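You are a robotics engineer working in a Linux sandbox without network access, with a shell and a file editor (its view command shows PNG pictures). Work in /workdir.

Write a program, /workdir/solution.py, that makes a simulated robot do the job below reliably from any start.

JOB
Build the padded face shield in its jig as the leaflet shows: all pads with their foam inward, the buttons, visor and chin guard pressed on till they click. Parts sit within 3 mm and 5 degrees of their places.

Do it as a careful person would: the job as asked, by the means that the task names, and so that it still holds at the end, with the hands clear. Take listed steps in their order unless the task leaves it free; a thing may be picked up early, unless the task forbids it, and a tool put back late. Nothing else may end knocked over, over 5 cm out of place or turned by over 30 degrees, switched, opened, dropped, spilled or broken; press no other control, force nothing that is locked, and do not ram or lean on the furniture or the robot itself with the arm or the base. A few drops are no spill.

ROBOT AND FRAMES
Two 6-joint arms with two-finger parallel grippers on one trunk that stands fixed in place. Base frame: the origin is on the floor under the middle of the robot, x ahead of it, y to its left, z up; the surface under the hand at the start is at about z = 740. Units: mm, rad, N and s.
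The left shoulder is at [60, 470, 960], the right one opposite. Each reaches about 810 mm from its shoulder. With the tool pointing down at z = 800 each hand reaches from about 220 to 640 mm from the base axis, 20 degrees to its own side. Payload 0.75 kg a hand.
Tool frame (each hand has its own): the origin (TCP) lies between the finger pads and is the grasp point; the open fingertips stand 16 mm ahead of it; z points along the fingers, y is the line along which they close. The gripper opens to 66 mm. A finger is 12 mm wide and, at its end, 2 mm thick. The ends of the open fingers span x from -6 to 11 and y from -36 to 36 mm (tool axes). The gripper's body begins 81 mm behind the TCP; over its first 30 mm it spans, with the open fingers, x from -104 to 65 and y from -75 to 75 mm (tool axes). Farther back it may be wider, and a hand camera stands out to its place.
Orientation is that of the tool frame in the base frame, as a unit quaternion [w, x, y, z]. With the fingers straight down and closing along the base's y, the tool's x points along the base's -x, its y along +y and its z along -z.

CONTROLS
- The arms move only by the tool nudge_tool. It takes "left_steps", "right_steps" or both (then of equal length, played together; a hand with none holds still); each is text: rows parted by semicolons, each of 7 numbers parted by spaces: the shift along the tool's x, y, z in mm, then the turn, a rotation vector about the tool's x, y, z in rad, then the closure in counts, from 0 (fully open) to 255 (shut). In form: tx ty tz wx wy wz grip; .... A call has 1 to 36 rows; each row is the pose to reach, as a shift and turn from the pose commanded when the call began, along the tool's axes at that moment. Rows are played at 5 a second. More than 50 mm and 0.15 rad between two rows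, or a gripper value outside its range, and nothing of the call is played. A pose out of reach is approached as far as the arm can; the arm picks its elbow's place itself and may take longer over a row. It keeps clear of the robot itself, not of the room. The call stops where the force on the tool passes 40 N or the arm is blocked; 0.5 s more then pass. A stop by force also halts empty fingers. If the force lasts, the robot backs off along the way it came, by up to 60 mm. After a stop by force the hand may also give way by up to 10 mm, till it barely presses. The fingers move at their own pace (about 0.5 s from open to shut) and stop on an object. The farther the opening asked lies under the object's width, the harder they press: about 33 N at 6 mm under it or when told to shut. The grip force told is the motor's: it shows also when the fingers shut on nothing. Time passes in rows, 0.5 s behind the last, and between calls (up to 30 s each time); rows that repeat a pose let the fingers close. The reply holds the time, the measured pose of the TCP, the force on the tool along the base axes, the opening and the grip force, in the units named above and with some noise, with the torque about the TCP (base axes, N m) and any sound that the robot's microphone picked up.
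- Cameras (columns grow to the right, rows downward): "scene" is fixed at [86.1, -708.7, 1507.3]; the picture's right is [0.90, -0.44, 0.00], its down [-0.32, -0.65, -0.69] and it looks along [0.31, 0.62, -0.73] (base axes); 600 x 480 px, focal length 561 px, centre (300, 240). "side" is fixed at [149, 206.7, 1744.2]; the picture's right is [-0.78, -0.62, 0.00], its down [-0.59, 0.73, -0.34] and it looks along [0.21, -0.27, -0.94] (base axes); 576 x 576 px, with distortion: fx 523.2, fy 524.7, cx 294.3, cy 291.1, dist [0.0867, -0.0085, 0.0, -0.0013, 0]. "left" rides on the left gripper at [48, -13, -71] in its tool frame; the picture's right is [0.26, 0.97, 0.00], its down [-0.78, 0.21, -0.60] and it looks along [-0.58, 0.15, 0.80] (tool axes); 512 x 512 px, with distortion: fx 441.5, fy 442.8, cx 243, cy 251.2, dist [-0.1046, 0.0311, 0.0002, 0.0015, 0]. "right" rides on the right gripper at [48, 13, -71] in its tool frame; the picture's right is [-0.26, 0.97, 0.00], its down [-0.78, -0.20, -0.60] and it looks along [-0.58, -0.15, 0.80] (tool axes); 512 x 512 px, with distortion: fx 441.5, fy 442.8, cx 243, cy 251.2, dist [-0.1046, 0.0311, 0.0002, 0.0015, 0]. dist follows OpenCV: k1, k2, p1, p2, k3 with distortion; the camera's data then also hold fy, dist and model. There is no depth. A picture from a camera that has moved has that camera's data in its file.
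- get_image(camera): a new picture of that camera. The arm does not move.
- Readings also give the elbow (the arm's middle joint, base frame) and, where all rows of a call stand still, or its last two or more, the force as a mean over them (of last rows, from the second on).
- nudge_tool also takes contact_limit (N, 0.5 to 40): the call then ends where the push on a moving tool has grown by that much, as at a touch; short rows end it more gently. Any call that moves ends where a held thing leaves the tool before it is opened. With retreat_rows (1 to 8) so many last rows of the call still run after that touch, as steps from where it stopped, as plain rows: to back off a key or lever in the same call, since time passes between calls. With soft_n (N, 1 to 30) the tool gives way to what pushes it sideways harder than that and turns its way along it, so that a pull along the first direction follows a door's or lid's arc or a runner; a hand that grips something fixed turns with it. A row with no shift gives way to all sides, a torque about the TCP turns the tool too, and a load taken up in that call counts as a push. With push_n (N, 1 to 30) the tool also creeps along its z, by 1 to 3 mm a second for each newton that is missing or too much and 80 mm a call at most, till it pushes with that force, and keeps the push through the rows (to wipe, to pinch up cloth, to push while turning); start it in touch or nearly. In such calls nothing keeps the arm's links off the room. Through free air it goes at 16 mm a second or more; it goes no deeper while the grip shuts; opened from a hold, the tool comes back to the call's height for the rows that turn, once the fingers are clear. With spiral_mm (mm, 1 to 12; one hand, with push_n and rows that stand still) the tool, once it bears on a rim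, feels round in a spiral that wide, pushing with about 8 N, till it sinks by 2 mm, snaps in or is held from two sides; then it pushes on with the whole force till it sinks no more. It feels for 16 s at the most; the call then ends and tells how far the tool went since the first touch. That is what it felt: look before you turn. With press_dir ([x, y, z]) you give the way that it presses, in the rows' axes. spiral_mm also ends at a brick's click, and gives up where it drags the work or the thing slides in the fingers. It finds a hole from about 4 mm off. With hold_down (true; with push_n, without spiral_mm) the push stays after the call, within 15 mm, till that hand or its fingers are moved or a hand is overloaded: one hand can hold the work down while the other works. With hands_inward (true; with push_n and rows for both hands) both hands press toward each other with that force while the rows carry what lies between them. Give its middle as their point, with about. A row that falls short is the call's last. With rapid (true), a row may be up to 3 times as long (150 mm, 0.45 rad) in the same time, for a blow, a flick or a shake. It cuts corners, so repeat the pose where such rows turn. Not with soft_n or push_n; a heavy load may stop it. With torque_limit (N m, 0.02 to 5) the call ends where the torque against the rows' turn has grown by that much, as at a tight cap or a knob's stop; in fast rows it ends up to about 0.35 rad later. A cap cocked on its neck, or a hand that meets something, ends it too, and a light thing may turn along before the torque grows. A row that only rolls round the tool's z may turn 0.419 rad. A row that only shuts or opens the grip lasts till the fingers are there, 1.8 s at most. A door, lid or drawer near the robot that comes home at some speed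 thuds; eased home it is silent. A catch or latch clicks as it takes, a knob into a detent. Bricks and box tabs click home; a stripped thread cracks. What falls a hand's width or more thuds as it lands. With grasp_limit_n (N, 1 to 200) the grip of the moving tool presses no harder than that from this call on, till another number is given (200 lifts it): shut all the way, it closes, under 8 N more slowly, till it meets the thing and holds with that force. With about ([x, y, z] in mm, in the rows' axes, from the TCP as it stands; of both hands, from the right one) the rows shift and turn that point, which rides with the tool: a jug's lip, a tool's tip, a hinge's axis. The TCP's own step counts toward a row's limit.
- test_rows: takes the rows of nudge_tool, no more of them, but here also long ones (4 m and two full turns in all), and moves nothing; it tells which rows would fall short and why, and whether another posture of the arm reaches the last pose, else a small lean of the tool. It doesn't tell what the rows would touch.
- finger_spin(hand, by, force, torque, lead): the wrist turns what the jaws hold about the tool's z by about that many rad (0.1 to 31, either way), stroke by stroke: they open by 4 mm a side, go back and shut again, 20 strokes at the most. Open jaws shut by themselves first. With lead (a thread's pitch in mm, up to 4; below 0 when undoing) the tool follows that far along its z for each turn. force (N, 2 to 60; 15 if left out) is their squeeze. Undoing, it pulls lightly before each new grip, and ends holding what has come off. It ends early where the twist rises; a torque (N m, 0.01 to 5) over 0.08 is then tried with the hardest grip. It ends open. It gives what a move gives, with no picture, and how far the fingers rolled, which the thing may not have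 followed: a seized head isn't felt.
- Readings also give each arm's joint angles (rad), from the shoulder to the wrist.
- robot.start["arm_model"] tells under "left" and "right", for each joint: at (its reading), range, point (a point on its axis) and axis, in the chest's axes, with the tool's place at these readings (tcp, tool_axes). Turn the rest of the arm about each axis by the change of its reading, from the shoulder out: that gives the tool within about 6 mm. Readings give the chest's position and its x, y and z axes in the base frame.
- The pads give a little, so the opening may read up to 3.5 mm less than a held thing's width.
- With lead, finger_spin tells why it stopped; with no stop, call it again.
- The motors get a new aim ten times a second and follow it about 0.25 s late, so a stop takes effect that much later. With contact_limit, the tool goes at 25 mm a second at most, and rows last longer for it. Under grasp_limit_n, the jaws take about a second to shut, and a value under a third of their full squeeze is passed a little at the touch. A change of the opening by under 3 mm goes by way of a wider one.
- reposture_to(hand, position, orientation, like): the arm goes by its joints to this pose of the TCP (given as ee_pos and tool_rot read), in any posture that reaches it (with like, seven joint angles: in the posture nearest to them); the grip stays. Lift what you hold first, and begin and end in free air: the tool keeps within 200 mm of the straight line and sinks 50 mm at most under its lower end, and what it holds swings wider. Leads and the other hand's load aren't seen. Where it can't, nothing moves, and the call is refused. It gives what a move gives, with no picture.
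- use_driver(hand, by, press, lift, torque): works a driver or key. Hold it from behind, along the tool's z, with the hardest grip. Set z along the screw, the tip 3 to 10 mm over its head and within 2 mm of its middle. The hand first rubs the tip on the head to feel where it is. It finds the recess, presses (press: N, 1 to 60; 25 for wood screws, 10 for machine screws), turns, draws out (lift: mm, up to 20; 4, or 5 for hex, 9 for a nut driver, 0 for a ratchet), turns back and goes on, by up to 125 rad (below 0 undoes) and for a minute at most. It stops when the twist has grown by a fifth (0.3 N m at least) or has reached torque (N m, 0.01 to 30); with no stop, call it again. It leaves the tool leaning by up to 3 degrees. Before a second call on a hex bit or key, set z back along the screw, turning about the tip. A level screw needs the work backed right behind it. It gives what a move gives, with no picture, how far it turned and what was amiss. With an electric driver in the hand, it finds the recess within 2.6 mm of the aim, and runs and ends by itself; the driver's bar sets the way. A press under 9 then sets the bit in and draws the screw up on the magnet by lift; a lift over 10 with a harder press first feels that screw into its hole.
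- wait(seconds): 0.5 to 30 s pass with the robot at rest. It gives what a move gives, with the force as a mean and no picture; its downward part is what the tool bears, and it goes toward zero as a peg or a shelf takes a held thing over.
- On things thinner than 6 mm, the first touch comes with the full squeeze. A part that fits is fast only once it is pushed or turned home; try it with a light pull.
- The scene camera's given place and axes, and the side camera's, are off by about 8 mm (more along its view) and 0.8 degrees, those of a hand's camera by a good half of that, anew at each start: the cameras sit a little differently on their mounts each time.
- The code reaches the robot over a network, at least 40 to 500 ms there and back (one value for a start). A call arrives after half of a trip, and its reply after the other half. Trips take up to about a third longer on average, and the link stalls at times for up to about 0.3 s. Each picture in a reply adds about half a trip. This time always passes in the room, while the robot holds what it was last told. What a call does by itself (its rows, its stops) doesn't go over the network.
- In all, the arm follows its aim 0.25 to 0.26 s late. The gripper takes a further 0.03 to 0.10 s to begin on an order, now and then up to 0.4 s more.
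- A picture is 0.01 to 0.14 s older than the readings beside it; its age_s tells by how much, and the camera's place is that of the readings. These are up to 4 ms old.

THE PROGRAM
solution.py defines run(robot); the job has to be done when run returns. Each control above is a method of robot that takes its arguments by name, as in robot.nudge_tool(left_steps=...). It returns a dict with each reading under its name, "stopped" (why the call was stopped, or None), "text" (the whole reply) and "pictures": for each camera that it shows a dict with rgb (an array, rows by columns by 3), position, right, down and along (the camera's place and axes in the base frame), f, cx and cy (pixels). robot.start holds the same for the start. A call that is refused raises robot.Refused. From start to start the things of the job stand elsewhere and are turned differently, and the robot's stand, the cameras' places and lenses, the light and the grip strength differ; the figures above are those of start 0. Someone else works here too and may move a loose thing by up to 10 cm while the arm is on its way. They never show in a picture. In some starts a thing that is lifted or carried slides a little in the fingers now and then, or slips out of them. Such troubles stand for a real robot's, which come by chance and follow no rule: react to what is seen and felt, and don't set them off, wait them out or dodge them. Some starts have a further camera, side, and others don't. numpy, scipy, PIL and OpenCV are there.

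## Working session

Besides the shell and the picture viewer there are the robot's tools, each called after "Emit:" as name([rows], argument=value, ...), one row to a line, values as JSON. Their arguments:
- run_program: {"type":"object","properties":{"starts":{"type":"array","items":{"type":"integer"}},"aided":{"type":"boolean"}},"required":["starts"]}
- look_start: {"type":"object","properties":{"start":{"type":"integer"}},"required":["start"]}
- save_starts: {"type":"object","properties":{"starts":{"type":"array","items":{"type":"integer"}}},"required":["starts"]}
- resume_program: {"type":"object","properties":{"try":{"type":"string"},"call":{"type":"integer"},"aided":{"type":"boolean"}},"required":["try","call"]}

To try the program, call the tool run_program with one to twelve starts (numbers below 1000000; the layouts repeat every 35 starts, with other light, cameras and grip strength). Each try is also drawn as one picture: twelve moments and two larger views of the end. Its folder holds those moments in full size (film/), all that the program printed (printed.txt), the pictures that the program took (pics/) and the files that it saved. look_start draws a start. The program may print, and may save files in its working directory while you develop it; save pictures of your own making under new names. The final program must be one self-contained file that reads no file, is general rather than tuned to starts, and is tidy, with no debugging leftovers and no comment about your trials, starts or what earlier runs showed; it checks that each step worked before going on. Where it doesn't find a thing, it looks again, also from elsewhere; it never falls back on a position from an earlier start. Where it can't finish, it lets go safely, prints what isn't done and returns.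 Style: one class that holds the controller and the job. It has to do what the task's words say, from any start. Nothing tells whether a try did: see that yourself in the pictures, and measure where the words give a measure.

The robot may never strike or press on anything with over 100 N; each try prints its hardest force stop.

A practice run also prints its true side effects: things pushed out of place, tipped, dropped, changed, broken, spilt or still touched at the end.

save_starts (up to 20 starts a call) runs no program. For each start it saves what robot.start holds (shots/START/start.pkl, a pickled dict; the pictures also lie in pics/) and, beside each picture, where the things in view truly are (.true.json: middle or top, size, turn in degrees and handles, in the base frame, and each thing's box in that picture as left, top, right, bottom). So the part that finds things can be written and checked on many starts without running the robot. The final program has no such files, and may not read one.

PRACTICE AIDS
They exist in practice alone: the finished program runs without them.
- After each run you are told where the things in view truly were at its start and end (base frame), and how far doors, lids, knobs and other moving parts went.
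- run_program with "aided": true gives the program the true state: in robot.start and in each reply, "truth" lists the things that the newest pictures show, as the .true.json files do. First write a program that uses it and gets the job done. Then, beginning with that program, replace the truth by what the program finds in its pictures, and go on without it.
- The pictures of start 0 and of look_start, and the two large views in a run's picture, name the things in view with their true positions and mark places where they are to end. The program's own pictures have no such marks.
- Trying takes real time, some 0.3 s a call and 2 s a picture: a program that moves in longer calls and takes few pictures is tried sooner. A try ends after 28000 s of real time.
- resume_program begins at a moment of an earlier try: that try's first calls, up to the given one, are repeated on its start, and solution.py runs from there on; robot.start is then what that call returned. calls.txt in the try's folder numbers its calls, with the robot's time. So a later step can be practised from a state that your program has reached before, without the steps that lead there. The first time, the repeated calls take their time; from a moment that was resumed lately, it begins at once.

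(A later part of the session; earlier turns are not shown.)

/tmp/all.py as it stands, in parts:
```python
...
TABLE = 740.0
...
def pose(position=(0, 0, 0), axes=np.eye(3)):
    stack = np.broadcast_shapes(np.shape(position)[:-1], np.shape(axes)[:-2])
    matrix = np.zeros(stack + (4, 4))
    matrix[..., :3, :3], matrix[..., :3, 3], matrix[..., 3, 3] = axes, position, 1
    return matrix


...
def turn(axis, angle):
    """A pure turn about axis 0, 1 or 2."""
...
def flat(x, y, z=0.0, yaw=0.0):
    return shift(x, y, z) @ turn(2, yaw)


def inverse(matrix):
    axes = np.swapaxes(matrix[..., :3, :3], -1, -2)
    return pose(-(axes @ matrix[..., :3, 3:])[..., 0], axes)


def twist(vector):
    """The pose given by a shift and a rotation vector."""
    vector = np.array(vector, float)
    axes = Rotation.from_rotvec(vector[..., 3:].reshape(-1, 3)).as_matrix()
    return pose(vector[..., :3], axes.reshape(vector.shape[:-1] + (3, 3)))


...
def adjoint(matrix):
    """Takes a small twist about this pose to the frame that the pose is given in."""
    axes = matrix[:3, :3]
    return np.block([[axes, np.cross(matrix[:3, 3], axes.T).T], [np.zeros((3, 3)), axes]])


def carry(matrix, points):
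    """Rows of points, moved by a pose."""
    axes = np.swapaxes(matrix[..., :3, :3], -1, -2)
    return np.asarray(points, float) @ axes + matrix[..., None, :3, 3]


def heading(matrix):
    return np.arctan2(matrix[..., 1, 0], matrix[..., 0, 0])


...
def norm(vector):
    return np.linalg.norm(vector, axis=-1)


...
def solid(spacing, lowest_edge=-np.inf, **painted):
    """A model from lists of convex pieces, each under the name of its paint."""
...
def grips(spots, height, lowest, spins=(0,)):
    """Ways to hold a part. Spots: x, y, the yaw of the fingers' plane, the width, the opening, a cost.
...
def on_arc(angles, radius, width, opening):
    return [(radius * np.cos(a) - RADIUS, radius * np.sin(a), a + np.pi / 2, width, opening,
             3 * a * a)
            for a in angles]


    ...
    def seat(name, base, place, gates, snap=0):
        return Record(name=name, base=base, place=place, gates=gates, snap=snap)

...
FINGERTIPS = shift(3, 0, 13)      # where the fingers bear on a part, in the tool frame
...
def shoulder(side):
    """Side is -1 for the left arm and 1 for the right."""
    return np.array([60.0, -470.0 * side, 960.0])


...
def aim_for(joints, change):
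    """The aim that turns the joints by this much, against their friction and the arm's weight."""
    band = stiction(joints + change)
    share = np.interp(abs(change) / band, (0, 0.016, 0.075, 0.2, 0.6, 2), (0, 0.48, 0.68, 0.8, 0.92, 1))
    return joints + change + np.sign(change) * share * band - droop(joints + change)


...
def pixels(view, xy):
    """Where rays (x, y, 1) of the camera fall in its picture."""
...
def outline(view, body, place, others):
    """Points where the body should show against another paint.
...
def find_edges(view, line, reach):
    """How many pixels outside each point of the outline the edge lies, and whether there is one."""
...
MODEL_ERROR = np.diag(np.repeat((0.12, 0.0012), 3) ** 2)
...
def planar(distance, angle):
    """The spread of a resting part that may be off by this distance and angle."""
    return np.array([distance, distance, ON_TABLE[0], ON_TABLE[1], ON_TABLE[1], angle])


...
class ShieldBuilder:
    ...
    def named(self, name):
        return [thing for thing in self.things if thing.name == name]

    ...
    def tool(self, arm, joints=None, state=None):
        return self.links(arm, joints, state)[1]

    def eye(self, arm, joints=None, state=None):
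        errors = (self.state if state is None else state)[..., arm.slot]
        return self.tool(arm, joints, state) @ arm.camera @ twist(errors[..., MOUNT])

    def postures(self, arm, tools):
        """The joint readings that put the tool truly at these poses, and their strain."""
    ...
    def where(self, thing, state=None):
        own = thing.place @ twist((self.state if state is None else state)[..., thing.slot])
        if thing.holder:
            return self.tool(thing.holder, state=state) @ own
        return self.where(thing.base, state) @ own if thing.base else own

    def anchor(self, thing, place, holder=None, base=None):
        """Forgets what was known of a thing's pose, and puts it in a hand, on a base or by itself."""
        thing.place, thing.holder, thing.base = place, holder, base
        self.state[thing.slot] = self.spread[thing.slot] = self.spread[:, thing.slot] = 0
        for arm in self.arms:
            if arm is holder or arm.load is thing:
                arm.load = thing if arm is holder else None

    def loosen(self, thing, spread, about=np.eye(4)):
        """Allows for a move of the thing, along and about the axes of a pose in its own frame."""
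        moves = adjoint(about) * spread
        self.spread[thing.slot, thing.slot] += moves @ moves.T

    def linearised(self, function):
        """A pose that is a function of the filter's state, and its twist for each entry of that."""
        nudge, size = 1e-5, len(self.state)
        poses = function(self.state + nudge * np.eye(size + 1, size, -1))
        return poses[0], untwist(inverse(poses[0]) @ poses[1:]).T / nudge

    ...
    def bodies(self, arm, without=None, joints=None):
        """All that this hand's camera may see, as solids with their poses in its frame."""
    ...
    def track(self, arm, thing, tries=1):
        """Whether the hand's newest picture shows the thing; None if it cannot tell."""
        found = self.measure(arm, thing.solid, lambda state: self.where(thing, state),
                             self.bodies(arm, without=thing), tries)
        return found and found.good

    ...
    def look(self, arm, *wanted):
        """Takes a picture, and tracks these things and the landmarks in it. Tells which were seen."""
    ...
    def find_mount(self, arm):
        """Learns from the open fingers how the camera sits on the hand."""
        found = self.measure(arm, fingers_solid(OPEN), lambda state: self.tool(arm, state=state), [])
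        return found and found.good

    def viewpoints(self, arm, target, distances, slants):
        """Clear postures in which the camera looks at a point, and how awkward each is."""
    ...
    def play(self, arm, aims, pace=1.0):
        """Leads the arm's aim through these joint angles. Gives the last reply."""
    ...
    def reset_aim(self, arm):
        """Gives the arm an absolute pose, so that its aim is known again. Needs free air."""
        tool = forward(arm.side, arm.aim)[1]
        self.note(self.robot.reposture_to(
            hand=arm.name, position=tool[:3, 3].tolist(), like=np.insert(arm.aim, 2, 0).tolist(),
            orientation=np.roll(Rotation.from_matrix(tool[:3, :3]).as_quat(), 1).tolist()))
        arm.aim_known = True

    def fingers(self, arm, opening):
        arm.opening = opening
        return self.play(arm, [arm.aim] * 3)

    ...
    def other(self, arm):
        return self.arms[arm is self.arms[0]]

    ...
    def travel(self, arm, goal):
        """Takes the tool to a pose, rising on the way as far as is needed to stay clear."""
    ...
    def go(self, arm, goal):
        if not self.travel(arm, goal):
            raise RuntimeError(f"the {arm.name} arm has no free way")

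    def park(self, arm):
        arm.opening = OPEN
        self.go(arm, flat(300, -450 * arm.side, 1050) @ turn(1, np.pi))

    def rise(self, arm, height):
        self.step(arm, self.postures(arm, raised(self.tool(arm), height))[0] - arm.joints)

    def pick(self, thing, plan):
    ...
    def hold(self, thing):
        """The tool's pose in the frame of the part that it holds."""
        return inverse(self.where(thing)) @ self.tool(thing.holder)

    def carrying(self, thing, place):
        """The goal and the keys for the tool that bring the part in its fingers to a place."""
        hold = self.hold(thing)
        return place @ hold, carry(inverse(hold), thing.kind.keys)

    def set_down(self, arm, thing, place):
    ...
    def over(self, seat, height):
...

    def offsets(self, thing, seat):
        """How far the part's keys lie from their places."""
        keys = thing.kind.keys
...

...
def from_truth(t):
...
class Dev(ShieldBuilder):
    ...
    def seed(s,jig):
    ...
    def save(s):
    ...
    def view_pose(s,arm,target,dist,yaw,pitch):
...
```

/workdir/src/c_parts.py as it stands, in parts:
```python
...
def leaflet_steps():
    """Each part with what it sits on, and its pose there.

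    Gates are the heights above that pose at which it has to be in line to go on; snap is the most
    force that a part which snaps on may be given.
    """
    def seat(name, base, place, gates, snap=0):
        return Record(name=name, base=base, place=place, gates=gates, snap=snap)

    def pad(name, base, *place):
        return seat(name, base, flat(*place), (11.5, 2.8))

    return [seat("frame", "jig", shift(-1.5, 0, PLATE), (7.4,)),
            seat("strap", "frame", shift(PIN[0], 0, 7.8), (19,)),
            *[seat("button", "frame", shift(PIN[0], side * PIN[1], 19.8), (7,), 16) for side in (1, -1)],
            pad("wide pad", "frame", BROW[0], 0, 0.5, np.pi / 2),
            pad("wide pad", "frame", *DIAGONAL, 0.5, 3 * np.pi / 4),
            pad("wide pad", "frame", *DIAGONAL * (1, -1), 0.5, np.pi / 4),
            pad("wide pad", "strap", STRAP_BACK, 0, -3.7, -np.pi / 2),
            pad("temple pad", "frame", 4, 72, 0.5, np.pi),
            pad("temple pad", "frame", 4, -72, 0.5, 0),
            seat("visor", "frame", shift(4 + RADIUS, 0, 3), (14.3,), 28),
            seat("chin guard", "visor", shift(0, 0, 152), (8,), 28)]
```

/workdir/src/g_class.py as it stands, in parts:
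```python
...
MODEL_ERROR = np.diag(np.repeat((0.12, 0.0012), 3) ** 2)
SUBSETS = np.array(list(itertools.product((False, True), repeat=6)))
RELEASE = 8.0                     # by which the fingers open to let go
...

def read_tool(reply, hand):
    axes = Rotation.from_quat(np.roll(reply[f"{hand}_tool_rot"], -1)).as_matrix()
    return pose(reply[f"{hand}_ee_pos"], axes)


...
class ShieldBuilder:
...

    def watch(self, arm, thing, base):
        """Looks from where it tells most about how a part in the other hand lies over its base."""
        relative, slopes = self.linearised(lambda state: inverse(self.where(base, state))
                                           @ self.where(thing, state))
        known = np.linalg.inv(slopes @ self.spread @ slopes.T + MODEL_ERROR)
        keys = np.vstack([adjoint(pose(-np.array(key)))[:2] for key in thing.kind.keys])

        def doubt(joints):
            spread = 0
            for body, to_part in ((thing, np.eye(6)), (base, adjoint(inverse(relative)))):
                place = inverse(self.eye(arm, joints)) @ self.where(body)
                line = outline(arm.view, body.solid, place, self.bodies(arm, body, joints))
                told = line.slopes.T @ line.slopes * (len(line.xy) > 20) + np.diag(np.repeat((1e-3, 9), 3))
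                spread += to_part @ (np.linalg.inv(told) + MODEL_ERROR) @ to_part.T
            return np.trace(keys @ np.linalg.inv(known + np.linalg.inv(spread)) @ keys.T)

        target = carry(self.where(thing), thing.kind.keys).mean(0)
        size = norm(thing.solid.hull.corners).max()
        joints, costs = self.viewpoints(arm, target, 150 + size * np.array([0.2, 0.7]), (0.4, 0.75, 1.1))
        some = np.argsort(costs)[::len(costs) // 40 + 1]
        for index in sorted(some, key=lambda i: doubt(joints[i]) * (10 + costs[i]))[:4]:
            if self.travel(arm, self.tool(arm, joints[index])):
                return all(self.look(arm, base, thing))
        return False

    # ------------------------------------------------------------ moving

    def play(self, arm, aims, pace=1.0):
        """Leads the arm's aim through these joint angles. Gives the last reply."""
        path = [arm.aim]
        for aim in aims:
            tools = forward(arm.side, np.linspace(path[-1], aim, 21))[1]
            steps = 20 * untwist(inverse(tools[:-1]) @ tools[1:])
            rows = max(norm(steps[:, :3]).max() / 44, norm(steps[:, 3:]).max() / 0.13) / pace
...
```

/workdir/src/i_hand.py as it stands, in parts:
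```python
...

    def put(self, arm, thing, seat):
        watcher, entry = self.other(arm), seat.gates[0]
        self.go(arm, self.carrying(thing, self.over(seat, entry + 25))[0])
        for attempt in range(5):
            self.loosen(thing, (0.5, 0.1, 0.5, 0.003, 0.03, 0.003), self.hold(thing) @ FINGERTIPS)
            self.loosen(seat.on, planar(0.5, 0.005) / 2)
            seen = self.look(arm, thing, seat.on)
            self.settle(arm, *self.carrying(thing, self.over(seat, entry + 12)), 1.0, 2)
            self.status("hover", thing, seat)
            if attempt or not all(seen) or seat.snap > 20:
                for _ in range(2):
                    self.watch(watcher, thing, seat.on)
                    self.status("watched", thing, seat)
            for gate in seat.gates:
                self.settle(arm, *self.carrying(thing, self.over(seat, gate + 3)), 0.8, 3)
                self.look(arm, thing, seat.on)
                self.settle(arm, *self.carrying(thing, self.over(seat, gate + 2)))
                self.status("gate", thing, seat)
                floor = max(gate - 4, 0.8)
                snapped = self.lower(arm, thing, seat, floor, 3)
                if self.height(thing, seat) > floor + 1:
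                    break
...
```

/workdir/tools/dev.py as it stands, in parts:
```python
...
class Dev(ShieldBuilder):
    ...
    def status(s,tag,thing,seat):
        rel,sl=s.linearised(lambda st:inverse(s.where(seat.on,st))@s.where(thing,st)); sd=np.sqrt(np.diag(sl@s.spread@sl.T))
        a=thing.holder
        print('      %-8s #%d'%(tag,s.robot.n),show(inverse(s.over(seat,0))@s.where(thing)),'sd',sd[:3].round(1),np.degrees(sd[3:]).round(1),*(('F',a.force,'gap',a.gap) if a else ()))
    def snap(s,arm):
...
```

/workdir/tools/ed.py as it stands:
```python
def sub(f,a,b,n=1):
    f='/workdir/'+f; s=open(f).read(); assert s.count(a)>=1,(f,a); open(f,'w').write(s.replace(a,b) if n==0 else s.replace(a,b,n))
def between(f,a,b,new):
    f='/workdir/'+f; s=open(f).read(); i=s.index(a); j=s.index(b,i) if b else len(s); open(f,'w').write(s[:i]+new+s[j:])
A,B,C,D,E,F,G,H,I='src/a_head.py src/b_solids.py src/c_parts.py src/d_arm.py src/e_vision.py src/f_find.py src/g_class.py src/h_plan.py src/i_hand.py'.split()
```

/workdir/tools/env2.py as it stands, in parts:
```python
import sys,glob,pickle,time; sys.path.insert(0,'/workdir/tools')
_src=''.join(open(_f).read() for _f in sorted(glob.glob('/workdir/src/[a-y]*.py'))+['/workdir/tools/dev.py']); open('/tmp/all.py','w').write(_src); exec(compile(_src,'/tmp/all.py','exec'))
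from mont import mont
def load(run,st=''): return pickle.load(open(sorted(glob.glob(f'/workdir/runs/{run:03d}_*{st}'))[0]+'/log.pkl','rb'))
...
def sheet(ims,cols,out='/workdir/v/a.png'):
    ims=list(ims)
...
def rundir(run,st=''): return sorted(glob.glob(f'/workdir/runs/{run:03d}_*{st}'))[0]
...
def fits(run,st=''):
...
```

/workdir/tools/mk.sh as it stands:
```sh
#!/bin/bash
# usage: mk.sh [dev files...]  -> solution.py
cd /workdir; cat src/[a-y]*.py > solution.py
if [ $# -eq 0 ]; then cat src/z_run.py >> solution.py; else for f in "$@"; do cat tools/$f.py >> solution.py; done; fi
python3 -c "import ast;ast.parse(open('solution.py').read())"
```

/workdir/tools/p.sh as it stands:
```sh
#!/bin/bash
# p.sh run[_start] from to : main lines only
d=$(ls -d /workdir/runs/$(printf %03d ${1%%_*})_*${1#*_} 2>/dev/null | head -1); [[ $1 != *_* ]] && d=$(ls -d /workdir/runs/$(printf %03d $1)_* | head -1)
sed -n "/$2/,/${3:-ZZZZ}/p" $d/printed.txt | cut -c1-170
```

```bash
cd /workdir; cat > tools/x9.py <<'E'
def run(robot):
    b=Dev(robot); b.verbose=0
    try:
        L,R=b.arms
        for a in b.arms:
            b.find_mount(a); b.reset_aim(a)
        b.seed(flat(462,30,TABLE)); jig=b.jig
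        b.park(L)
        for d,yaw,p in ((300,0.6,0),(220,1.4,0),(260,0.8,-0.3)):
            T=b.view_pose(R,(440,10,748),d,yaw,p)
            if b.postures(R,T)[1]<9: b.go(R,T); b.look(R,jig)
        v=b.named('visor')[0]
        def tell(tag):
            r=b.robot.get_image(camera='scene'); t=[t for t in r['truth'] if t['name']=='shield visor'][0]
            print('   ',tag,t['centre'],t['yaw'],'in tool',carry(inverse(b.tool(R)),[t['centre']])[0].round(1),'gap',R.gap,b.robot.log[-2][2].get('right_grip_force')); return t
        def sweep(goal,pace):
            j=b.postures(R,goal)[0]; b.play(R,[aim_for(R.joints,j-R.joints)],pace)
        for k,(angle,height,lowest) in enumerate(((-0.9,148,138),(-0.9,142,125),(-0.6,148,138),(-0.3,148,138))):
            v.kind.grips=grips(on_arc([angle],96,1.5,22),height,lowest)
            dest=flat(560,-290,TABLE,heading(b.where(v)))
            if k>1: dest=b.where(v)
            plan=b.plan(v,b.where(v),b.where(v)); print('=====',angle,height,plan.cost,plan.arm.name)
            if not np.isfinite(plan.cost): continue
            b.pick(v,plan); tell('lifted'); b.rise(R,20); tell('higher'); b.robot.wait(seconds=10); tell('waited')
            home=b.tool(R)
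            for pace in (0.25,0.5,0.7,1.0):
                sweep(pose(shoulder(1))@turn(2,0.3)@pose(-shoulder(1))@home,pace); tell('out %.2f'%pace)
                sweep(home,pace); t=tell('back')
            if k==1: dest=flat(590,-250,TABLE,0.3)
            else: dest=flat(*b.where(v)[:2,3],TABLE,heading(b.where(v)))
            b.set_down(R,v,dest); t=tell('down'); b.anchor(v,from_truth(t)[1]); b.loosen(v,planar(2,0.03))
    finally: b.save()
E
tools/mk.sh dev x9
```

```text
(no output)
```

Emit:
resume_program(try="021_start2", call=56, aided=true)

```text
start 2: the program ran to its end; ended at 324 s after 186 calls; force stops 0; side effects: none; picture: runs/023_start2/film.png
truly, at the start (base frame, mm): shield frame middle [361.0, 318.0, 753.0], turned -173.0 degrees; back strap middle [602.0, 263.0, 747.0], turned -157.0 degrees; wide pad middle [393.0, -267.0, 749.0], turned 103.0 degrees; wide pad middle [546.0, -312.0, 749.0], turned -154.0 degrees; wide pad middle [434.0, -364.0, 749.0], turned 175.0 degrees; wide pad middle [320.0, -200.0, 749.0], turned 105.0 degrees; temple pad middle [416.0, -134.0, 749.0], turned -134.0 degrees; temple pad middle [352.0, -360.0, 749.0], turned 53.0 degrees; strap button middle [250.0, -16.0, 746.0], turned 155.0 degrees; strap button middle [466.0, -140.0, 746.0], turned 55.0 degrees; shield visor middle [668.0, -247.0, 820.0], turned -83.0 degrees; chin guard middle [630.0, -50.0, 747.0], turned -117.0 degrees; clip packet middle [410.0, -530.0, 751.0], turned -95.0 degrees; ear saver bundle middle [320.0, -580.0, 750.0], turned -86.0 degrees; pad packet middle [510.0, -590.0, 751.0], turned -95.0 degrees
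truly, at the end (base frame, mm): shield frame middle [476.0, 29.0, 761.0], turned -90.0 degrees; back strap middle [602.0, 263.0, 747.0], turned -157.0 degrees; wide pad middle [393.0, -267.0, 749.0], turned 103.0 degrees; wide pad middle [546.0, -312.0, 749.0], turned -154.0 degrees; wide pad middle [434.0, -364.0, 749.0], turned 175.0 degrees; wide pad middle [320.0, -200.0, 749.0], turned 105.0 degrees; temple pad middle [416.0, -134.0, 749.0], turned -134.0 degrees; temple pad middle [352.0, -360.0, 749.0], turned 53.0 degrees; strap button middle [250.0, -16.0, 746.0], turned 155.0 degrees; strap button middle [466.0, -140.0, 746.0], turned 55.0 degrees; shield visor middle [559.0, -272.0, 820.0], turned -76.0 degrees; chin guard middle [630.0, -50.0, 747.0], turned -117.0 degrees; clip packet middle [410.0, -530.0, 751.0], turned -95.0 degrees; pad packet middle [510.0, -590.0, 751.0], turned -95.0 degrees; elastic roll middle [410.0, -630.0, 750.0], turned -90.0 degrees; ear saver bundle middle [320.0, -580.0, 750.0], turned -86.0 degrees
] -69.0 in tool [ 13.6 -56.8  79.7] gap 0.3 28.0
    back [666.0, -261.0, 866.0] -87.0 in tool [ 13.  -57.4  80.5] gap 0.3 28.8
    out 1.00 [571.0, -85.0, 866.0] -69.0 in tool [ 13.6 -55.   80. ] gap 0.3 28.6
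    back [667.0, -262.0, 866.0] -87.0 in tool [ 13.7 -57.3  80. ] gap 0.3 28.4
    down [555.0, -264.0, 820.0] -76.0 in tool [ -7.8 -58.4 103.7] gap 9.3 None
===== -0.6 148 2.3269600438659093 right
    off [ 0.44 -1.01 -1.7 ] [ 0.23  0.08 -0.11] gap 0.3
    lifted [555.0, -264.0, 851.0] -76.0 in tool [ 29.5 -43.2  78.9] gap 0.3 None
    higher [554.0, -264.0, 870.0] -76.0 in tool [ 29.4 -44.6  79.5] gap 0.3 29.6
    waited [556.0, -264.0, 875.0] -76.0 in tool [ 30.7 -42.7  74.6] gap 0.3 29.7
    out 0.25 [470.0, -126.0, 873.0] -59.0 in tool [ 30.9 -44.2  80.2] gap 0.3 28.9
    back [556.0, -265.0, 869.0] -76.0 in tool [ 29.1 -44.1  79.5] gap 0.3 29.1
    out 0.50 [470.0, -124.0, 869.0] -59.0 in tool [ 29.7 -43.7  79.7] gap 0.3 29.0
    back [555.0, -266.0, 870.0] -77.0 in tool [ 29.4 -44.9  79.2] gap 0.3 29.5
    out 0.70 [469.0, -124.0, 869.0] -59.0 in tool [ 29.7 -43.7  79.5] gap 0.3 29.9
    back [554.0, -268.0, 867.0] -77.0 in tool [ 29.7 -43.7  79.5] gap 0.3 29.3
    out 1.00 [470.0, -124.0, 869.0] -59.0 in tool [ 29.4 -43.4  79.5] gap 0.3 29.7
    back [556.0, -266.0, 869.0] -77.0 in tool [ 30.2 -45.   80.2] gap 0.3 29.4
    down [556.0, -269.0, 820.0] -76.0 in tool [ 21.3 -45.8 118.9] gap 8.4 None
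===== -0.3 148 2.1010305896743633 right
    off [ 0.16 -0.51  0.81] [ 0.33 -0.2   0.37] gap 0.6
    lifted [556.0, -269.0, 851.0] -75.0 in tool [ -4.6 -35.6  76.4] gap 0.6 None
    higher [556.0, -269.0, 871.0] -75.0 in tool [ -4.4 -36.   76.3] gap 0.6 30.2
    waited [557.0, -269.0, 875.0] -75.0 in tool [ -2.9 -35.   72.6] gap 0.6 30.2
    out 0.25 [474.0, -129.0, 876.0] -58.0 in tool [ -3.9 -35.3  77.3] gap 0.6 29.8
    back [559.0, -270.0, 867.0] -76.0 in tool [ -5.1 -36.   77.7] gap 0.6 30.1
    out 0.50 [473.0, -131.0, 870.0] -57.0 in tool [ -3.8 -35.4  76.5] gap 0.6 30.0
    back [558.0, -271.0, 871.0] -75.0 in tool [ -4.2 -36.6  76.9] gap 0.6 30.0
    out 0.70 [474.0, -127.0, 875.0] -58.0 in tool [ -3.6 -35.8  76.2] gap 0.6 30.5
    back [558.0, -271.0, 872.0] -76.0 in tool [ -4.4 -36.2  77.2] gap 0.6 29.6
    out 1.00 [472.0, -130.0, 869.0] -58.0 in tool [ -4.2 -35.   76.1] gap 0.6 30.2
    back [558.0, -272.0, 871.0] -75.0 in tool [ -3.8 -36.5  77.7] gap 0.6 30.0
    down [559.0, -272.0, 820.0] -76.0 in tool [-18.1 -35.9 110.4] gap 9.3 None
```

```bash
cd /workdir; tools/p.sh 23 "=====" | head -32
```

```text
===== -0.9 148 4.740286668889675 right
    off [-1.34 -0.08 -0.2 ] [-0.2  -0.24  0.45] gap 0.3
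    lifted [670.0, -248.0, 851.0] -85.0 in tool [ 2.1 54.9 90.9] gap 0.3 None
    higher [670.0, -247.0, 870.0] -85.0 in tool [ 1.3 55.8 91.5] gap 0.3 29.1
    waited [672.0, -247.0, 876.0] -85.0 in tool [-3.3 54.4 87.4] gap 0.3 29.3
    out 0.25 [576.0, -75.0, 875.0] -67.0 in tool [ 0.7 54.9 91.5] gap 0.3 28.9
    back [672.0, -250.0, 870.0] -85.0 in tool [ 2.1 55.  92.5] gap 0.3 28.7
    out 0.50 [574.0, -74.0, 870.0] -67.0 in tool [-0.1 56.  91.8] gap 0.3 29.1
    back [672.0, -252.0, 870.0] -85.0 in tool [ 1.7 54.7 91. ] gap 0.3 28.7
    out 0.70 [574.0, -73.0, 874.0] -67.0 in tool [ 0.5 54.8 91. ] gap 0.3 29.0
    back [671.0, -253.0, 869.0] -85.0 in tool [ 1.2 55.2 91.2] gap 0.3 29.3
    out 1.00 [575.0, -77.0, 867.0] -67.0 in tool [ 1.5 52.3 91.4] gap 0.3 28.4
    back [671.0, -254.0, 868.0] -85.0 in tool [ 0.9 56.1 91.7] gap 0.3 28.5
    down [669.0, -255.0, 820.0] -85.0 in tool [ 22.3  57.2 121.8] gap 8.4 None
===== -0.9 142 4.856225223261742 right
    off [-0.39 -1.35  1.24] [-0.54 -0.19  0.51] gap 0.3
    lifted [668.0, -254.0, 853.0] -86.0 in tool [ 20.3 -56.5  75.6] gap 0.3 None
    higher [667.0, -254.0, 872.0] -86.0 in tool [ 20.4 -57.1  75.8] gap 0.3 28.8
    waited [669.0, -254.0, 878.0] -86.0 in tool [ 24.5 -55.7  71.1] gap 0.3 28.9
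    out 0.25 [575.0, -83.0, 877.0] -69.0 in tool [ 21.6 -57.1  75.9] gap 0.3 28.7
    back [668.0, -255.0, 871.0] -86.0 in tool [ 21.3 -57.1  76.3] gap 0.3 28.8
    out 0.50 [574.0, -82.0, 871.0] -69.0 in tool [ 21.7 -57.8  76. ] gap 0.3 28.2
    back [664.0, -261.0, 864.0] -87.0 in tool [ 12.8 -56.6  80.1] gap 0.3 27.9
    out 0.70 [571.0, -85.0, 866.0] -69.0 in tool [ 13.6 -56.8  79.7] gap 0.3 28.0
    back [666.0, -261.0, 866.0] -87.0 in tool [ 13.  -57.4  80.5] gap 0.3 28.8
    out 1.00 [571.0, -85.0, 866.0] -69.0 in tool [ 13.6 -55.   80. ] gap 0.3 28.6
    back [667.0, -262.0, 866.0] -87.0 in tool [ 13.7 -57.3  80. ] gap 0.3 28.4
    down [555.0, -264.0, 820.0] -76.0 in tool [ -7.8 -58.4 103.7] gap 9.3 None
===== -0.6 148 2.3269600438659093 right
    off [ 0.44 -1.01 -1.7 ] [ 0.23  0.08 -0.11] gap 0.3
    lifted [555.0, -264.0, 851.0] -76.0 in tool [ 29.5 -43.2  78.9] gap 0.3 None
    higher [554.0, -264.0, 870.0] -76.0 in tool [ 29.4 -44.6  79.5] gap 0.3 29.6
```

```bash
cd /workdir; python3 - <<'X'
exec(open('/workdir/tools/ed.py').read())
between(G,'    def watch(','    # ------------------------------------------------------------ moving','''    def relation(self, thing, base):
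        """A part's pose on a base, and its covariance."""
        relative, slopes = self.linearised(lambda state: inverse(self.where(base, state))
                                           @ self.where(thing, state))
        return relative, slopes @ self.spread @ slopes.T

    def watch(self, arm, thing, base):
        """Takes the camera to where it tells most about how a part lies over its base."""
        relative, spread = self.relation(thing, base)
        known = np.linalg.inv(spread + MODEL_ERROR)

        def doubt_after(joints):
            spread = 0
            for body, to_part in ((thing, np.eye(6)), (base, adjoint(inverse(relative)))):
                place = inverse(self.eye(arm, joints)) @ self.where(body)
                slopes = outline(arm.view, body.solid, place, self.bodies(arm, body, joints)).slopes
                told = slopes.T @ slopes * (len(slopes) > 20) + np.diag(np.repeat((1e-3, 9), 3))
                spread += to_part @ (np.linalg.inv(told) + MODEL_ERROR) @ to_part.T
            return sideways_doubt(thing.kind.keys, np.linalg.inv(known + np.linalg.inv(spread)))

        target = carry(self.where(thing), thing.kind.keys).mean(0)
        size = norm(thing.solid.hull.corners).max()
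        joints, costs = self.viewpoints(arm, target, 150 + size * np.array([0.2, 0.7]), (0.4, 0.75, 1.1))
        costs[norm(self.eye(arm, joints)[:, :3, 3] - self.eye(arm)[:3, 3]) < 60] += 30
        some = np.argsort(costs)[::len(costs) // 30 + 1]
        best = sorted(some, key=lambda i: doubt_after(joints[i]) * (20 + costs[i]))[:4]
        return any(self.travel(arm, self.tool(arm, joints[i])) for i in best)

''')
sub(G,'''def read_tool(''','''def sideways_doubt(keys, spread):
    """How far a part's keys may be off across its own z, as a standard deviation."""
    slopes = np.array([adjoint(pose(-np.array(key)))[:2] for key in keys])
    return np.sqrt(np.linalg.eigvalsh(slopes @ spread @ slopes.transpose(0, 2, 1)).max())


def read_tool(''')
sub(G,'''SUBSETS =''','''JOLT = np.array([0.5, 0.1, 0.5, 0.005, 0.03, 0.005])  # how far a part may shift in the fingers
SLIDE = np.array([4, 0.5, 4, 0.03, 0.2, 0.03])        # and how far it may slide there
SUBSETS =''')
between(I,'    def put(','            for gate in seat.gates:','''    def see_load(self, arm, thing, *others):
        """Looks at a held part, and searches the picture for it if it has slid in the fingers."""
        seen = self.look(arm, *others, thing)
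        if seen[-1] is False:
            self.loosen(thing, SLIDE, self.hold(thing) @ FINGERTIPS)
            seen[-1] = self.track(arm, thing, tries=16)
        return all(seen)

    def line_up(self, arm, thing, seat, watched):
        """Holds the part over its seat, and looks till it is known well enough how it lies there."""
        watcher, hover = self.other(arm), seat.gates[0] + 18
        self.go(arm, self.carrying(thing, self.over(seat, hover + seat.extra))[0])
        self.loosen(thing, JOLT, self.hold(thing) @ FINGERTIPS)
        self.loosen(seat.on, planar(0.5, 0.005) / 2)
        sure = self.see_load(arm, thing, seat.on) and not watched
        for _ in range(4):
            self.status("hover", thing, seat)
            off = self.offsets(thing, seat) - (0, 0, hover)
            if abs(off).max() > 6:
                self.go(arm, self.carrying(thing, self.over(seat, hover))[0])
            elif sure and sideways_doubt(thing.kind.keys, self.relation(thing, seat.on)[1]) < seat.doubt:
                return
            sure = self.watch(watcher, thing, seat.on) and self.see_load(watcher, thing, seat.on)

    def put(self, arm, thing, seat):
        watcher, entry = self.other(arm), seat.gates[0]
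        for attempt in range(5):
            self.line_up(arm, thing, seat, attempt > 0)
''')
sub(C,'''    def seat(name, base, place, gates, snap=0):
        return Record(name=name, base=base, place=place, gates=gates, snap=snap)''','''    def seat(name, base, place, gates, snap=0, doubt=0.6, extra=0):
        return Record(name=name, base=base, place=place, gates=gates, snap=snap, doubt=doubt, extra=extra)''')
sub(C,'(7.4,)),','(7.4,), doubt=1.3),')
sub(C,'(14.3,), 28)','(14.3,), 28, extra=25)')
sub('tools/dev.py',"np.degrees(sd[3:]).round(1),","np.degrees(sd[3:]).round(1),'doubt %.2f'%sideways_doubt(thing.kind.keys,sl@s.spread@sl.T),")
X
tools/mk.sh dev x4
```

```text
(no output)
```

Emit:
resume_program(try="021_start2", call=56, aided=true)

```text
start 2: the program ran to its end; ended at 223 s after 106 calls; force stops 0; side effects: none; picture: runs/024_start2/film.png
truly, at the start (base frame, mm): shield frame middle [361.0, 318.0, 753.0], turned -173.0 degrees; back strap middle [602.0, 263.0, 747.0], turned -157.0 degrees; wide pad middle [393.0, -267.0, 749.0], turned 103.0 degrees; wide pad middle [546.0, -312.0, 749.0], turned -154.0 degrees; wide pad middle [434.0, -364.0, 749.0], turned 175.0 degrees; wide pad middle [320.0, -200.0, 749.0], turned 105.0 degrees; temple pad middle [416.0, -134.0, 749.0], turned -134.0 degrees; temple pad middle [352.0, -360.0, 749.0], turned 53.0 degrees; strap button middle [250.0, -16.0, 746.0], turned 155.0 degrees; strap button middle [466.0, -140.0, 746.0], turned 55.0 degrees; shield visor middle [668.0, -247.0, 820.0], turned -83.0 degrees; chin guard middle [630.0, -50.0, 747.0], turned -117.0 degrees; clip packet middle [410.0, -530.0, 751.0], turned -95.0 degrees; ear saver bundle middle [320.0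, -580.0, 750.0], turned -86.0 degrees; pad packet middle [510.0, -590.0, 751.0], turned -95.0 degrees
truly, at the end (base frame, mm): shield frame middle [475.0, 29.0, 761.0], turned -90.0 degrees; back strap middle [602.0, 263.0, 747.0], turned -157.0 degrees; wide pad middle [393.0, -267.0, 749.0], turned 103.0 degrees; wide pad middle [546.0, -312.0, 749.0], turned -154.0 degrees; wide pad middle [434.0, -364.0, 749.0], turned 175.0 degrees; wide pad middle [320.0, -200.0, 749.0], turned 105.0 degrees; temple pad middle [416.0, -134.0, 749.0], turned -134.0 degrees; temple pad middle [352.0, -360.0, 749.0], turned 53.0 degrees; strap button middle [250.0, -16.0, 746.0], turned 155.0 degrees; strap button middle [466.0, -140.0, 746.0], turned 55.0 degrees; shield visor middle [529.0, 29.0, 831.0], turned -90.0 degrees; chin guard middle [549.0, 29.0, 911.0], turned -90.0 degrees; leaflet middle [805.0, 133.0, 873.0], turned -88.0 degrees
r #84 (553.7 -7.3 933.6 | 0.7 41.5 yaw -111.7) gap 6.7
     chin guard ok  share 0.69 n 33 surprise 0.1 [-0.  -0.1  0. ] [-0. -0.  0.]
     visor ok  share 0.67 n 47 surprise 0.7 [0.5 0.  0.1] [ 0.  -0.1 -0. ]
   settle 8 calls, left 0.92 [-0.76 -0.06  1.9 ]
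      gate     #92 (-0.8 -0.0 11.8 | 0.1 0.4 yaw 0.2) sd [0.4 0.5 0.4] [0.2 0.2 0.2] doubt 0.50 F [9.7 6.5 1.3] gap 6.7
      push 0   #93 (-1.0 -0.3 9.3 | 0.1 0.6 yaw 0.0) sd [0.4 0.5 0.4] [0.2 0.2 0.2] doubt 0.51 F [12.   8.5  2.1] gap 6.7
      push 0   #94 (-1.1 -1.4 3.1 | -0.1 0.3 yaw 0.1) sd [0.5 0.5 0.5] [0.2 0.2 0.2] doubt 0.55 F [ 9.5  6.8 -0.2] gap 6.7
   #95 nudge_tool None ['heard: snap']
      push 0   #95 (-0.6 -0.8 0.1 | 0.5 -0.1 yaw 0.4) sd [0.5 0.6 0.5] [0.2 0.3 0.2] doubt 0.60 F [15.6 11.6  1.9] gap 6.7
 pic o027_r #96 (553.5 -8.0 923.1 | 0.4 41.9 yaw -111.4) gap 6.7
     chin guard ok  share 0.72 n 31 surprise 4.4 [ 0.  -0.1 -0.1] [-0.1  0.   0. ]
     visor ok  share 0.89 n 56 surprise 1.8 [-0.2 -0.3 -0.1] [ 0.  -0.   0.2]
      pressed  #96 (0.6 0.6 0.3 | 0.4 -0.1 yaw 0.0) sd [0.3 0.5 0.3] [0.2 0.2 0.1] doubt 0.55 F [15.6 11.6  1.9] gap 6.7
 pic o028_r #100 (552.9 -7.4 960.7 | 0.5 42.1 yaw -111.4) gap 16.5
     visor ok  share 0.95 n 37 surprise 0.8 [0.5 0.2 0.3] [ 0.  -0.1  0. ]
     chin guard ok  share 0.62 n 97 surprise 0.6 [0.7 0.3 0.2] [-0.1 -0.  -0.2]
      end      #100 (0.3 -0.4 0.4 | 0.3 -0.1 yaw -0.0) sd [0.4 0.8 0.6] [0.5 0.7 0.3] doubt 0.88
 pic o029_l #101 (498.8 93.1 1022.8 | 33.8 -13.3 yaw 59.7) gap 66.1
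     visor ok  share 0.75 n 91 surprise 4.2 [-1.  -0.8 -0.2] [-0.1  0.1 -0.1]
     chin guard ok  share 0.99 n 184 surprise 3.3 [-0.2  0.8 -0.2] [-0.2  0.2  0.2]
     jig ok  share 0.84 n 64 surprise 14.4 [ 0.8  0.8 -0.2] [ 0.2 -0.2 -0.1]
     frame ok  share 0.89 n 297 surprise 15.1 [-0.5 -0.3  0.1] [ 0.   0.  -0.1]
     wide pad ok  share 0.92 n 108 surprise 10.8 [ 0.6  1.1 -0.4] [ 0.  0. -0.]
     wide pad ok  share 0.90 n 94 surprise 1.0 [ 0.2 -0.1  0.1] [-0. -0.  0.]
     wide pad ok  share 0.99 n 113 surprise 0.7 [-0.   0.1 -0.2] [ 0.  -0.  -0.1]
     wide pad ok  share 0.96 n 100 surprise 2.0 [-0.2  0.1 -0.2] [ 0.   0.  -0.1]
     temple pad ok  share 0.95 n 78 surprise 6.0 [-0.  -0.4 -0.1] [-0.   0.   0.1]
     temple pad ok  share 0.87 n 68 surprise 0.1 [ 0.1  0.  -0. ] [-0.   0.  -0.2]
     button ok  share 1.00 n 42 surprise 0.1 [ 0.  -0.1 -0. ] [-0.  0.  0.]
      end watched #101 (0.2 0.3 0.3 | 0.0 0.2 yaw 0.1) sd [0.2 0.3 0.2] [0.1 0.3 0.1] doubt 0.28
```

```bash
cd /workdir; tools/p.sh 24 "===== visor" "#92" | grep -v "^     \(wide\|temple\|button\|strap\|jig\)" | head -120
```

```text
===== visor right cost 4.740005006289092 call 16
 pic o010_r #19 (667.7 -319.8 934.7 | 0.0 34.6 yaw -134.9) gap 22.3
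     visor ok  share 0.94 n 45 surprise 1.4 [ 0.7  1.6 -0.6] [0.3 0.3 0.5]
   settle 2 calls, left 0.21 [-0.03  0.04 -0.76]
   settle 2 calls, left 0.67 [-0.56  0.19  0.31]
   settle 2 calls, left 1.02 [-0.71 -0.71 -0.61]
 pic o011_r #26 (671.1 -323.1 895.5 | -0.1 34.8 yaw -134.6) gap 22.3
     visor ok  share 0.75 n 48 surprise 0.7 [-0.1 -0.  -0.5] [-0.1 -0.  -0. ]
    off [ 0.11 -0.46 -0.18] [0.16 0.07 0.26] gap 0.3
 pic o012_r #29 (670.6 -322.7 927.8 | -0.0 34.8 yaw -134.2) gap 0.3
     visor ok  share 0.91 n 30 surprise 0.8 [0.  2.6 1.3] [ 1.   0.1 -0.2]
 pic o013_r #31 (522.1 -46.7 962.4 | -1.0 34.1 yaw -140.3) gap 0.3
     visor BAD share 0.48 n 16 surprise 3.9 [-4.7 -4.4 -3.1] [-1.7  1.7  0.3]
     chin guard ok  share 0.73 n 38 surprise 11.0 [-2.  -4.6 -3.8] [-0.5  0.5 -0.7]
     visor BAD share 0.39 n 69 surprise 14.4 [54.4 29.8 30.1] [ 10.4 -21.3   1.6]
      hover    #31 (-0.8 2.2 58.4 | -0.0 -0.5 yaw 0.7) sd [23.4 19.3 15.2] [7.5 9.3 2.1] doubt 29.98 F [17.2 14.5 -0.1] gap 0.3
 pic o014_l #34 (518.1 156.9 929.0 | 3.3 11.8 yaw 74.8) gap 66.1
     frame ok  share 0.95 n 286 surprise 2.6 [-0.3  0.2  0.1] [ 0.1  0.4 -0.2]
     visor ok  share 0.58 n 156 surprise 4.6 [ -9.6 -10.4  -8.3] [-3.1  3.2 -2. ]
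     chin guard ok  share 0.99 n 147 surprise 15.2 [0.7 0.1 0.7] [ 0.  -0.2 -0. ]
      hover    #34 (-12.3 -13.5 17.9 | -3.5 3.7 yaw -2.1) sd [0.2 0.7 0.4] [0.1 0.1 0.1] doubt 0.74 F [ 0.3 -0.7  2.9] gap 0.3
 pic o015_l #38 (455.2 70.8 964.7 | -29.5 -21.2 yaw -147.1) gap 66.1
     frame ok  share 0.92 n 380 surprise 3.5 [-2.   0.6 -0.8] [-0.1  0.6 -0.3]
     visor ok  share 0.83 n 160 surprise 8.0 [-0.3 -0.6  1.4] [ 0.3 -0.4  0. ]
      hover    #38 (-1.6 -2.4 34.3 | -0.1 -0.4 yaw 0.2) sd [0.3 0.3 0.3] [0.1 0.1 0.1] doubt 0.38 F [11.3  9.7 -1.8] gap 0.3
   settle 1 calls, left 0.59 [-0.45  0.36 -0.03]
 pic o016_r #40 (527.6 -44.2 927.0 | -0.9 38.7 yaw -138.8) gap 0.3
     visor BAD share 0.43 n 16 surprise 0.5 [-0.  -0.3  0. ] [0. 0. 0.]
     chin guard ok  share 0.57 n 50 surprise 9.3 [-0.2  0.9 -0.7] [ 0.4  0.2 -0.5]
   settle 8 calls, left 0.98 [ 0.36 -0.9   0.08]
      gate     #48 (0.3 -0.9 16.4 | -0.2 -0.1 yaw 0.1) sd [0.6 0.6 0.5] [0.2 0.2 0.2] doubt 0.70 F [6.  6.1 0. ] gap 0.3
      push 0   #49 (-0.6 -1.3 12.3 | -0.1 -0.1 yaw 0.1) sd [0.7 0.6 0.6] [0.2 0.2 0.2] doubt 0.78 F [8.9 7.8 0.4] gap 0.3
      push 0   #50 (-1.1 -0.4 8.9 | 0.3 -0.3 yaw 0.1) sd [0.7 0.7 0.6] [0.2 0.2 0.2] doubt 0.85 F [7.8 7.8 0.6] gap 0.3
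      push 0   #51 (-1.9 -1.0 3.8 | 0.1 0.1 yaw -0.1) sd [0.7 0.7 0.6] [0.2 0.2 0.2] doubt 0.87 F [-5.9 -6.   2.5] gap 0.3
      push 0   #52 (-0.3 0.5 2.3 | 0.3 -0.2 yaw 0.0) sd [0.8 0.7 0.6] [0.2 0.2 0.2] doubt 0.90 F [-2.4 -2.1  3. ] gap 0.3
      push 0   #53 (-0.2 0.4 1.9 | 0.3 -0.2 yaw 0.1) sd [0.8 0.7 0.6] [0.2 0.2 0.2] doubt 0.91 F [8.7 7.3 2.3] gap 0.3
   #54 nudge_tool None ['heard: snap']
      push 3   #54 (0.4 0.1 1.6 | 0.5 -0.7 yaw 0.1) sd [0.8 0.8 0.7] [0.2 0.2 0.2] doubt 0.96 F [10.9  8.8  5.4] gap 0.3
 pic o017_r #55 (525.7 -46.7 911.2 | -1.2 39.3 yaw -138.1) gap 0.3
     visor BAD share 0.49 n 18 surprise 1.5 [-0.  -0.4  0. ] [ 0.  -0.   0.1]
     chin guard BAD share 0.55 n 64 surprise 8.1 [-0.   1.2 -1. ] [ 0.3  0.1 -0.4]
      pressed  #55 (0.8 0.2 2.1 | 0.5 -0.6 yaw 0.0) sd [0.8 0.8 0.7] [0.2 0.2 0.2] doubt 0.97 F [10.9  8.8  5.4] gap 0.3
 pic o018_r #59 (526.8 -46.8 947.9 | -1.1 39.3 yaw -138.5) gap 8.4
     visor ok  share 0.86 n 65 surprise 0.7 [0.5 0.5 0.7] [-0.5  0.3 -0.1]
     chin guard ok  share 0.93 n 27 surprise 1.0 [-0.2 -0.8 -0.5] [-0.1  0.1 -0.1]
      end      #59 (0.2 -0.0 2.7 | -0.1 -0.2 yaw -0.0) sd [0.9 0.9 0.8] [0.2 0.3 0.7] doubt 1.61
 pic o019_l #60 (454.8 71.6 961.3 | -29.5 -20.9 yaw -146.8) gap 66.1
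     frame ok  share 0.85 n 453 surprise 15.4 [-0.9  0.9  0.2] [ 0.1  0.2 -0.3]
     visor ok  share 0.89 n 140 surprise 12.1 [-0.7 -0.2 -2.2] [-0.1 -0.1  0.1]
      end watched #60 (-0.5 -0.2 0.6 | -0.2 -0.3 yaw 0.1) sd [0.3 0.3 0.3] [0.1 0.1 0.1] doubt 0.36
===== chin guard right cost 6.171715531800793 call 60
 pic o020_r #63 (615.5 -85.6 799.0 | 0.2 41.3 yaw -138.3) gap 22.6
     chin guard ok  share 0.89 n 139 surprise 3.6 [1.6 1.6 1.1] [-0.1 -0.3  0.1]
   settle 3 calls, left 0.90 [-0.79 -0.39 -0.38]
   settle 1 calls, left 0.42 [-0.18  0.34 -0.58]
   settle 1 calls, left 0.92 [-0.76  0.51 -0.14]
 pic o021_r #69 (616.5 -84.5 759.7 | 0.1 41.8 yaw -137.6) gap 22.6
     chin guard ok  share 0.87 n 46 surprise 0.8 [ 0.1  0.  -0.2] [ 0.1 -0.1 -0. ]
    off [-0.93  0.49  0.38] [-0.31  0.23  0.08] gap 6.7
 pic o022_r #72 (617.4 -83.7 792.3 | 0.1 41.8 yaw -137.9) gap 6.7
     chin guard ok  share 0.85 n 40 surprise 0.4 [ 0.  -0.1  0.5] [ 0.1 -0.5 -0.1]
 pic o023_r #74 (551.6 -6.3 955.1 | 0.1 41.7 yaw -110.8) gap 6.7
     visor ok  share 0.90 n 69 surprise 3.9 [2.2 0.4 0.1] [ 0.3 -0.3 -0.2]
     chin guard ok  share 0.67 n 32 surprise 0.2 [-0.1 -0.1  0.1] [-0.   0.   0.1]
      hover    #74 (-2.7 2.6 31.9 | -0.1 0.1 yaw 0.5) sd [0.4 0.9 0.4] [0.2 0.4 0.2] doubt 0.93 F [16.6 11.8  1.2] gap 6.7
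 pic o024_l #78 (563.8 80.2 986.3 | 34.3 -32.2 yaw -20.3) gap 66.1
     visor BAD share 0.51 n 96 surprise 5.2 [-2.   0.1 -0.8] [-0.1  0.7 -0.1]
     chin guard ok  share 0.96 n 131 surprise 1.1 [ 0.4 -0.2  0.3] [ 0.   0.2 -0.3]
     frame ok  share 0.92 n 123 surprise 17.2 [-0.5  0.4 -0.1] [-0.  -0.  -0.1]
      hover    #78 (-0.2 -1.6 29.3 | 0.1 -0.2 yaw 0.1) sd [0.4 0.4 0.3] [0.1 0.3 0.2] doubt 0.47 F [10.4  8.   0.2] gap 6.7
 pic o025_l #82 (500.5 92.3 1020.6 | 33.3 -13.4 yaw 59.6) gap 66.1
     visor ok  share 0.70 n 124 surprise 3.4 [-0.2 -1.5  0.1] [-0.1  0.2 -0.4]
     chin guard ok  share 0.98 n 146 surprise 1.8 [0.2 0.6 0.3] [-0.  -0.1  0.1]
     frame ok  share 0.90 n 290 surprise 5.7 [-0.3 -0.  -0.2] [ 0.1  0.1 -0.1]
      hover    #82 (0.3 -1.3 31.4 | 0.3 -0.3 yaw 0.1) sd [0.2 0.3 0.3] [0.1 0.2 0.1] doubt 0.33 F [ 5.6  4.1 -0.3] gap 6.7
   settle 1 calls, left 0.49 [-0.4  -0.01 -0.43]
 pic o026_r #84 (553.7 -7.3 933.6 | 0.7 41.5 yaw -111.7) gap 6.7
     chin guard ok  share 0.69 n 33 surprise 0.1 [-0.  -0.1  0. ] [-0. -0.  0.]
     visor ok  share 0.67 n 47 surprise 0.7 [0.5 0.  0.1] [ 0.  -0.1 -0. ]
   settle 8 calls, left 0.92 [-0.76 -0.06  1.9 ]
      gate     #92 (-0.8 -0.0 11.8 | 0.1 0.4 yaw 0.2) sd [0.4 0.5 0.4] [0.2 0.2 0.2] doubt 0.50 F [9.7 6.5 1.3] gap 6.7
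```

```bash
cd /workdir; cat >> tools/env2.py <<'E'
def draw_fit(view,body,place,others,k=2):
    line=outline(view,body,place,others); off,seen=find_edges(view,line,2)
    im=cv2.resize(view.rgb.astype(np.uint8)[...,::-1],None,fx=k,fy=k,interpolation=cv2.INTER_CUBIC)
    for u,o,s in zip(pixels(view,line.xy),off,seen):
        cv2.circle(im,tuple(((u+0.5)*k-0.5).round().astype(int).tolist()),1,(0,0,255) if not s else (0,200,0) if abs(o)<1.2 else (255,0,255),-1)
    return im[::-1,::-1]
E
cat > /tmp/t3.py <<'E'
exec(open('/workdir/tools/env2.py').read())
d=rundir(24); L=load(24); ims=[]
fs=sorted(glob.glob(d+'/pics/*.png')); print(len(fs),fs[:3],fs[-2:])
for f,view,body,others in fits(24):
    if f['name']=='visor' and f['pic'] in (14,24,25,16):
        ims.append(cv2.resize(draw_fit(view,body,f['expected']@twist(f['twist']),others),(740,740),interpolation=cv2.INTER_AREA))
sheet(ims,2)
E
rm -f v/a.png; python3 /tmp/t3.py
```

```text
30 ['/workdir/runs/024_start2/pics/070_right.png', '/workdir/runs/024_start2/pics/073_left.png', '/workdir/runs/024_start2/pics/074_right.png'] ['/workdir/runs/024_start2/pics/192_right.png', '/workdir/runs/024_start2/pics/193_left.png']
```

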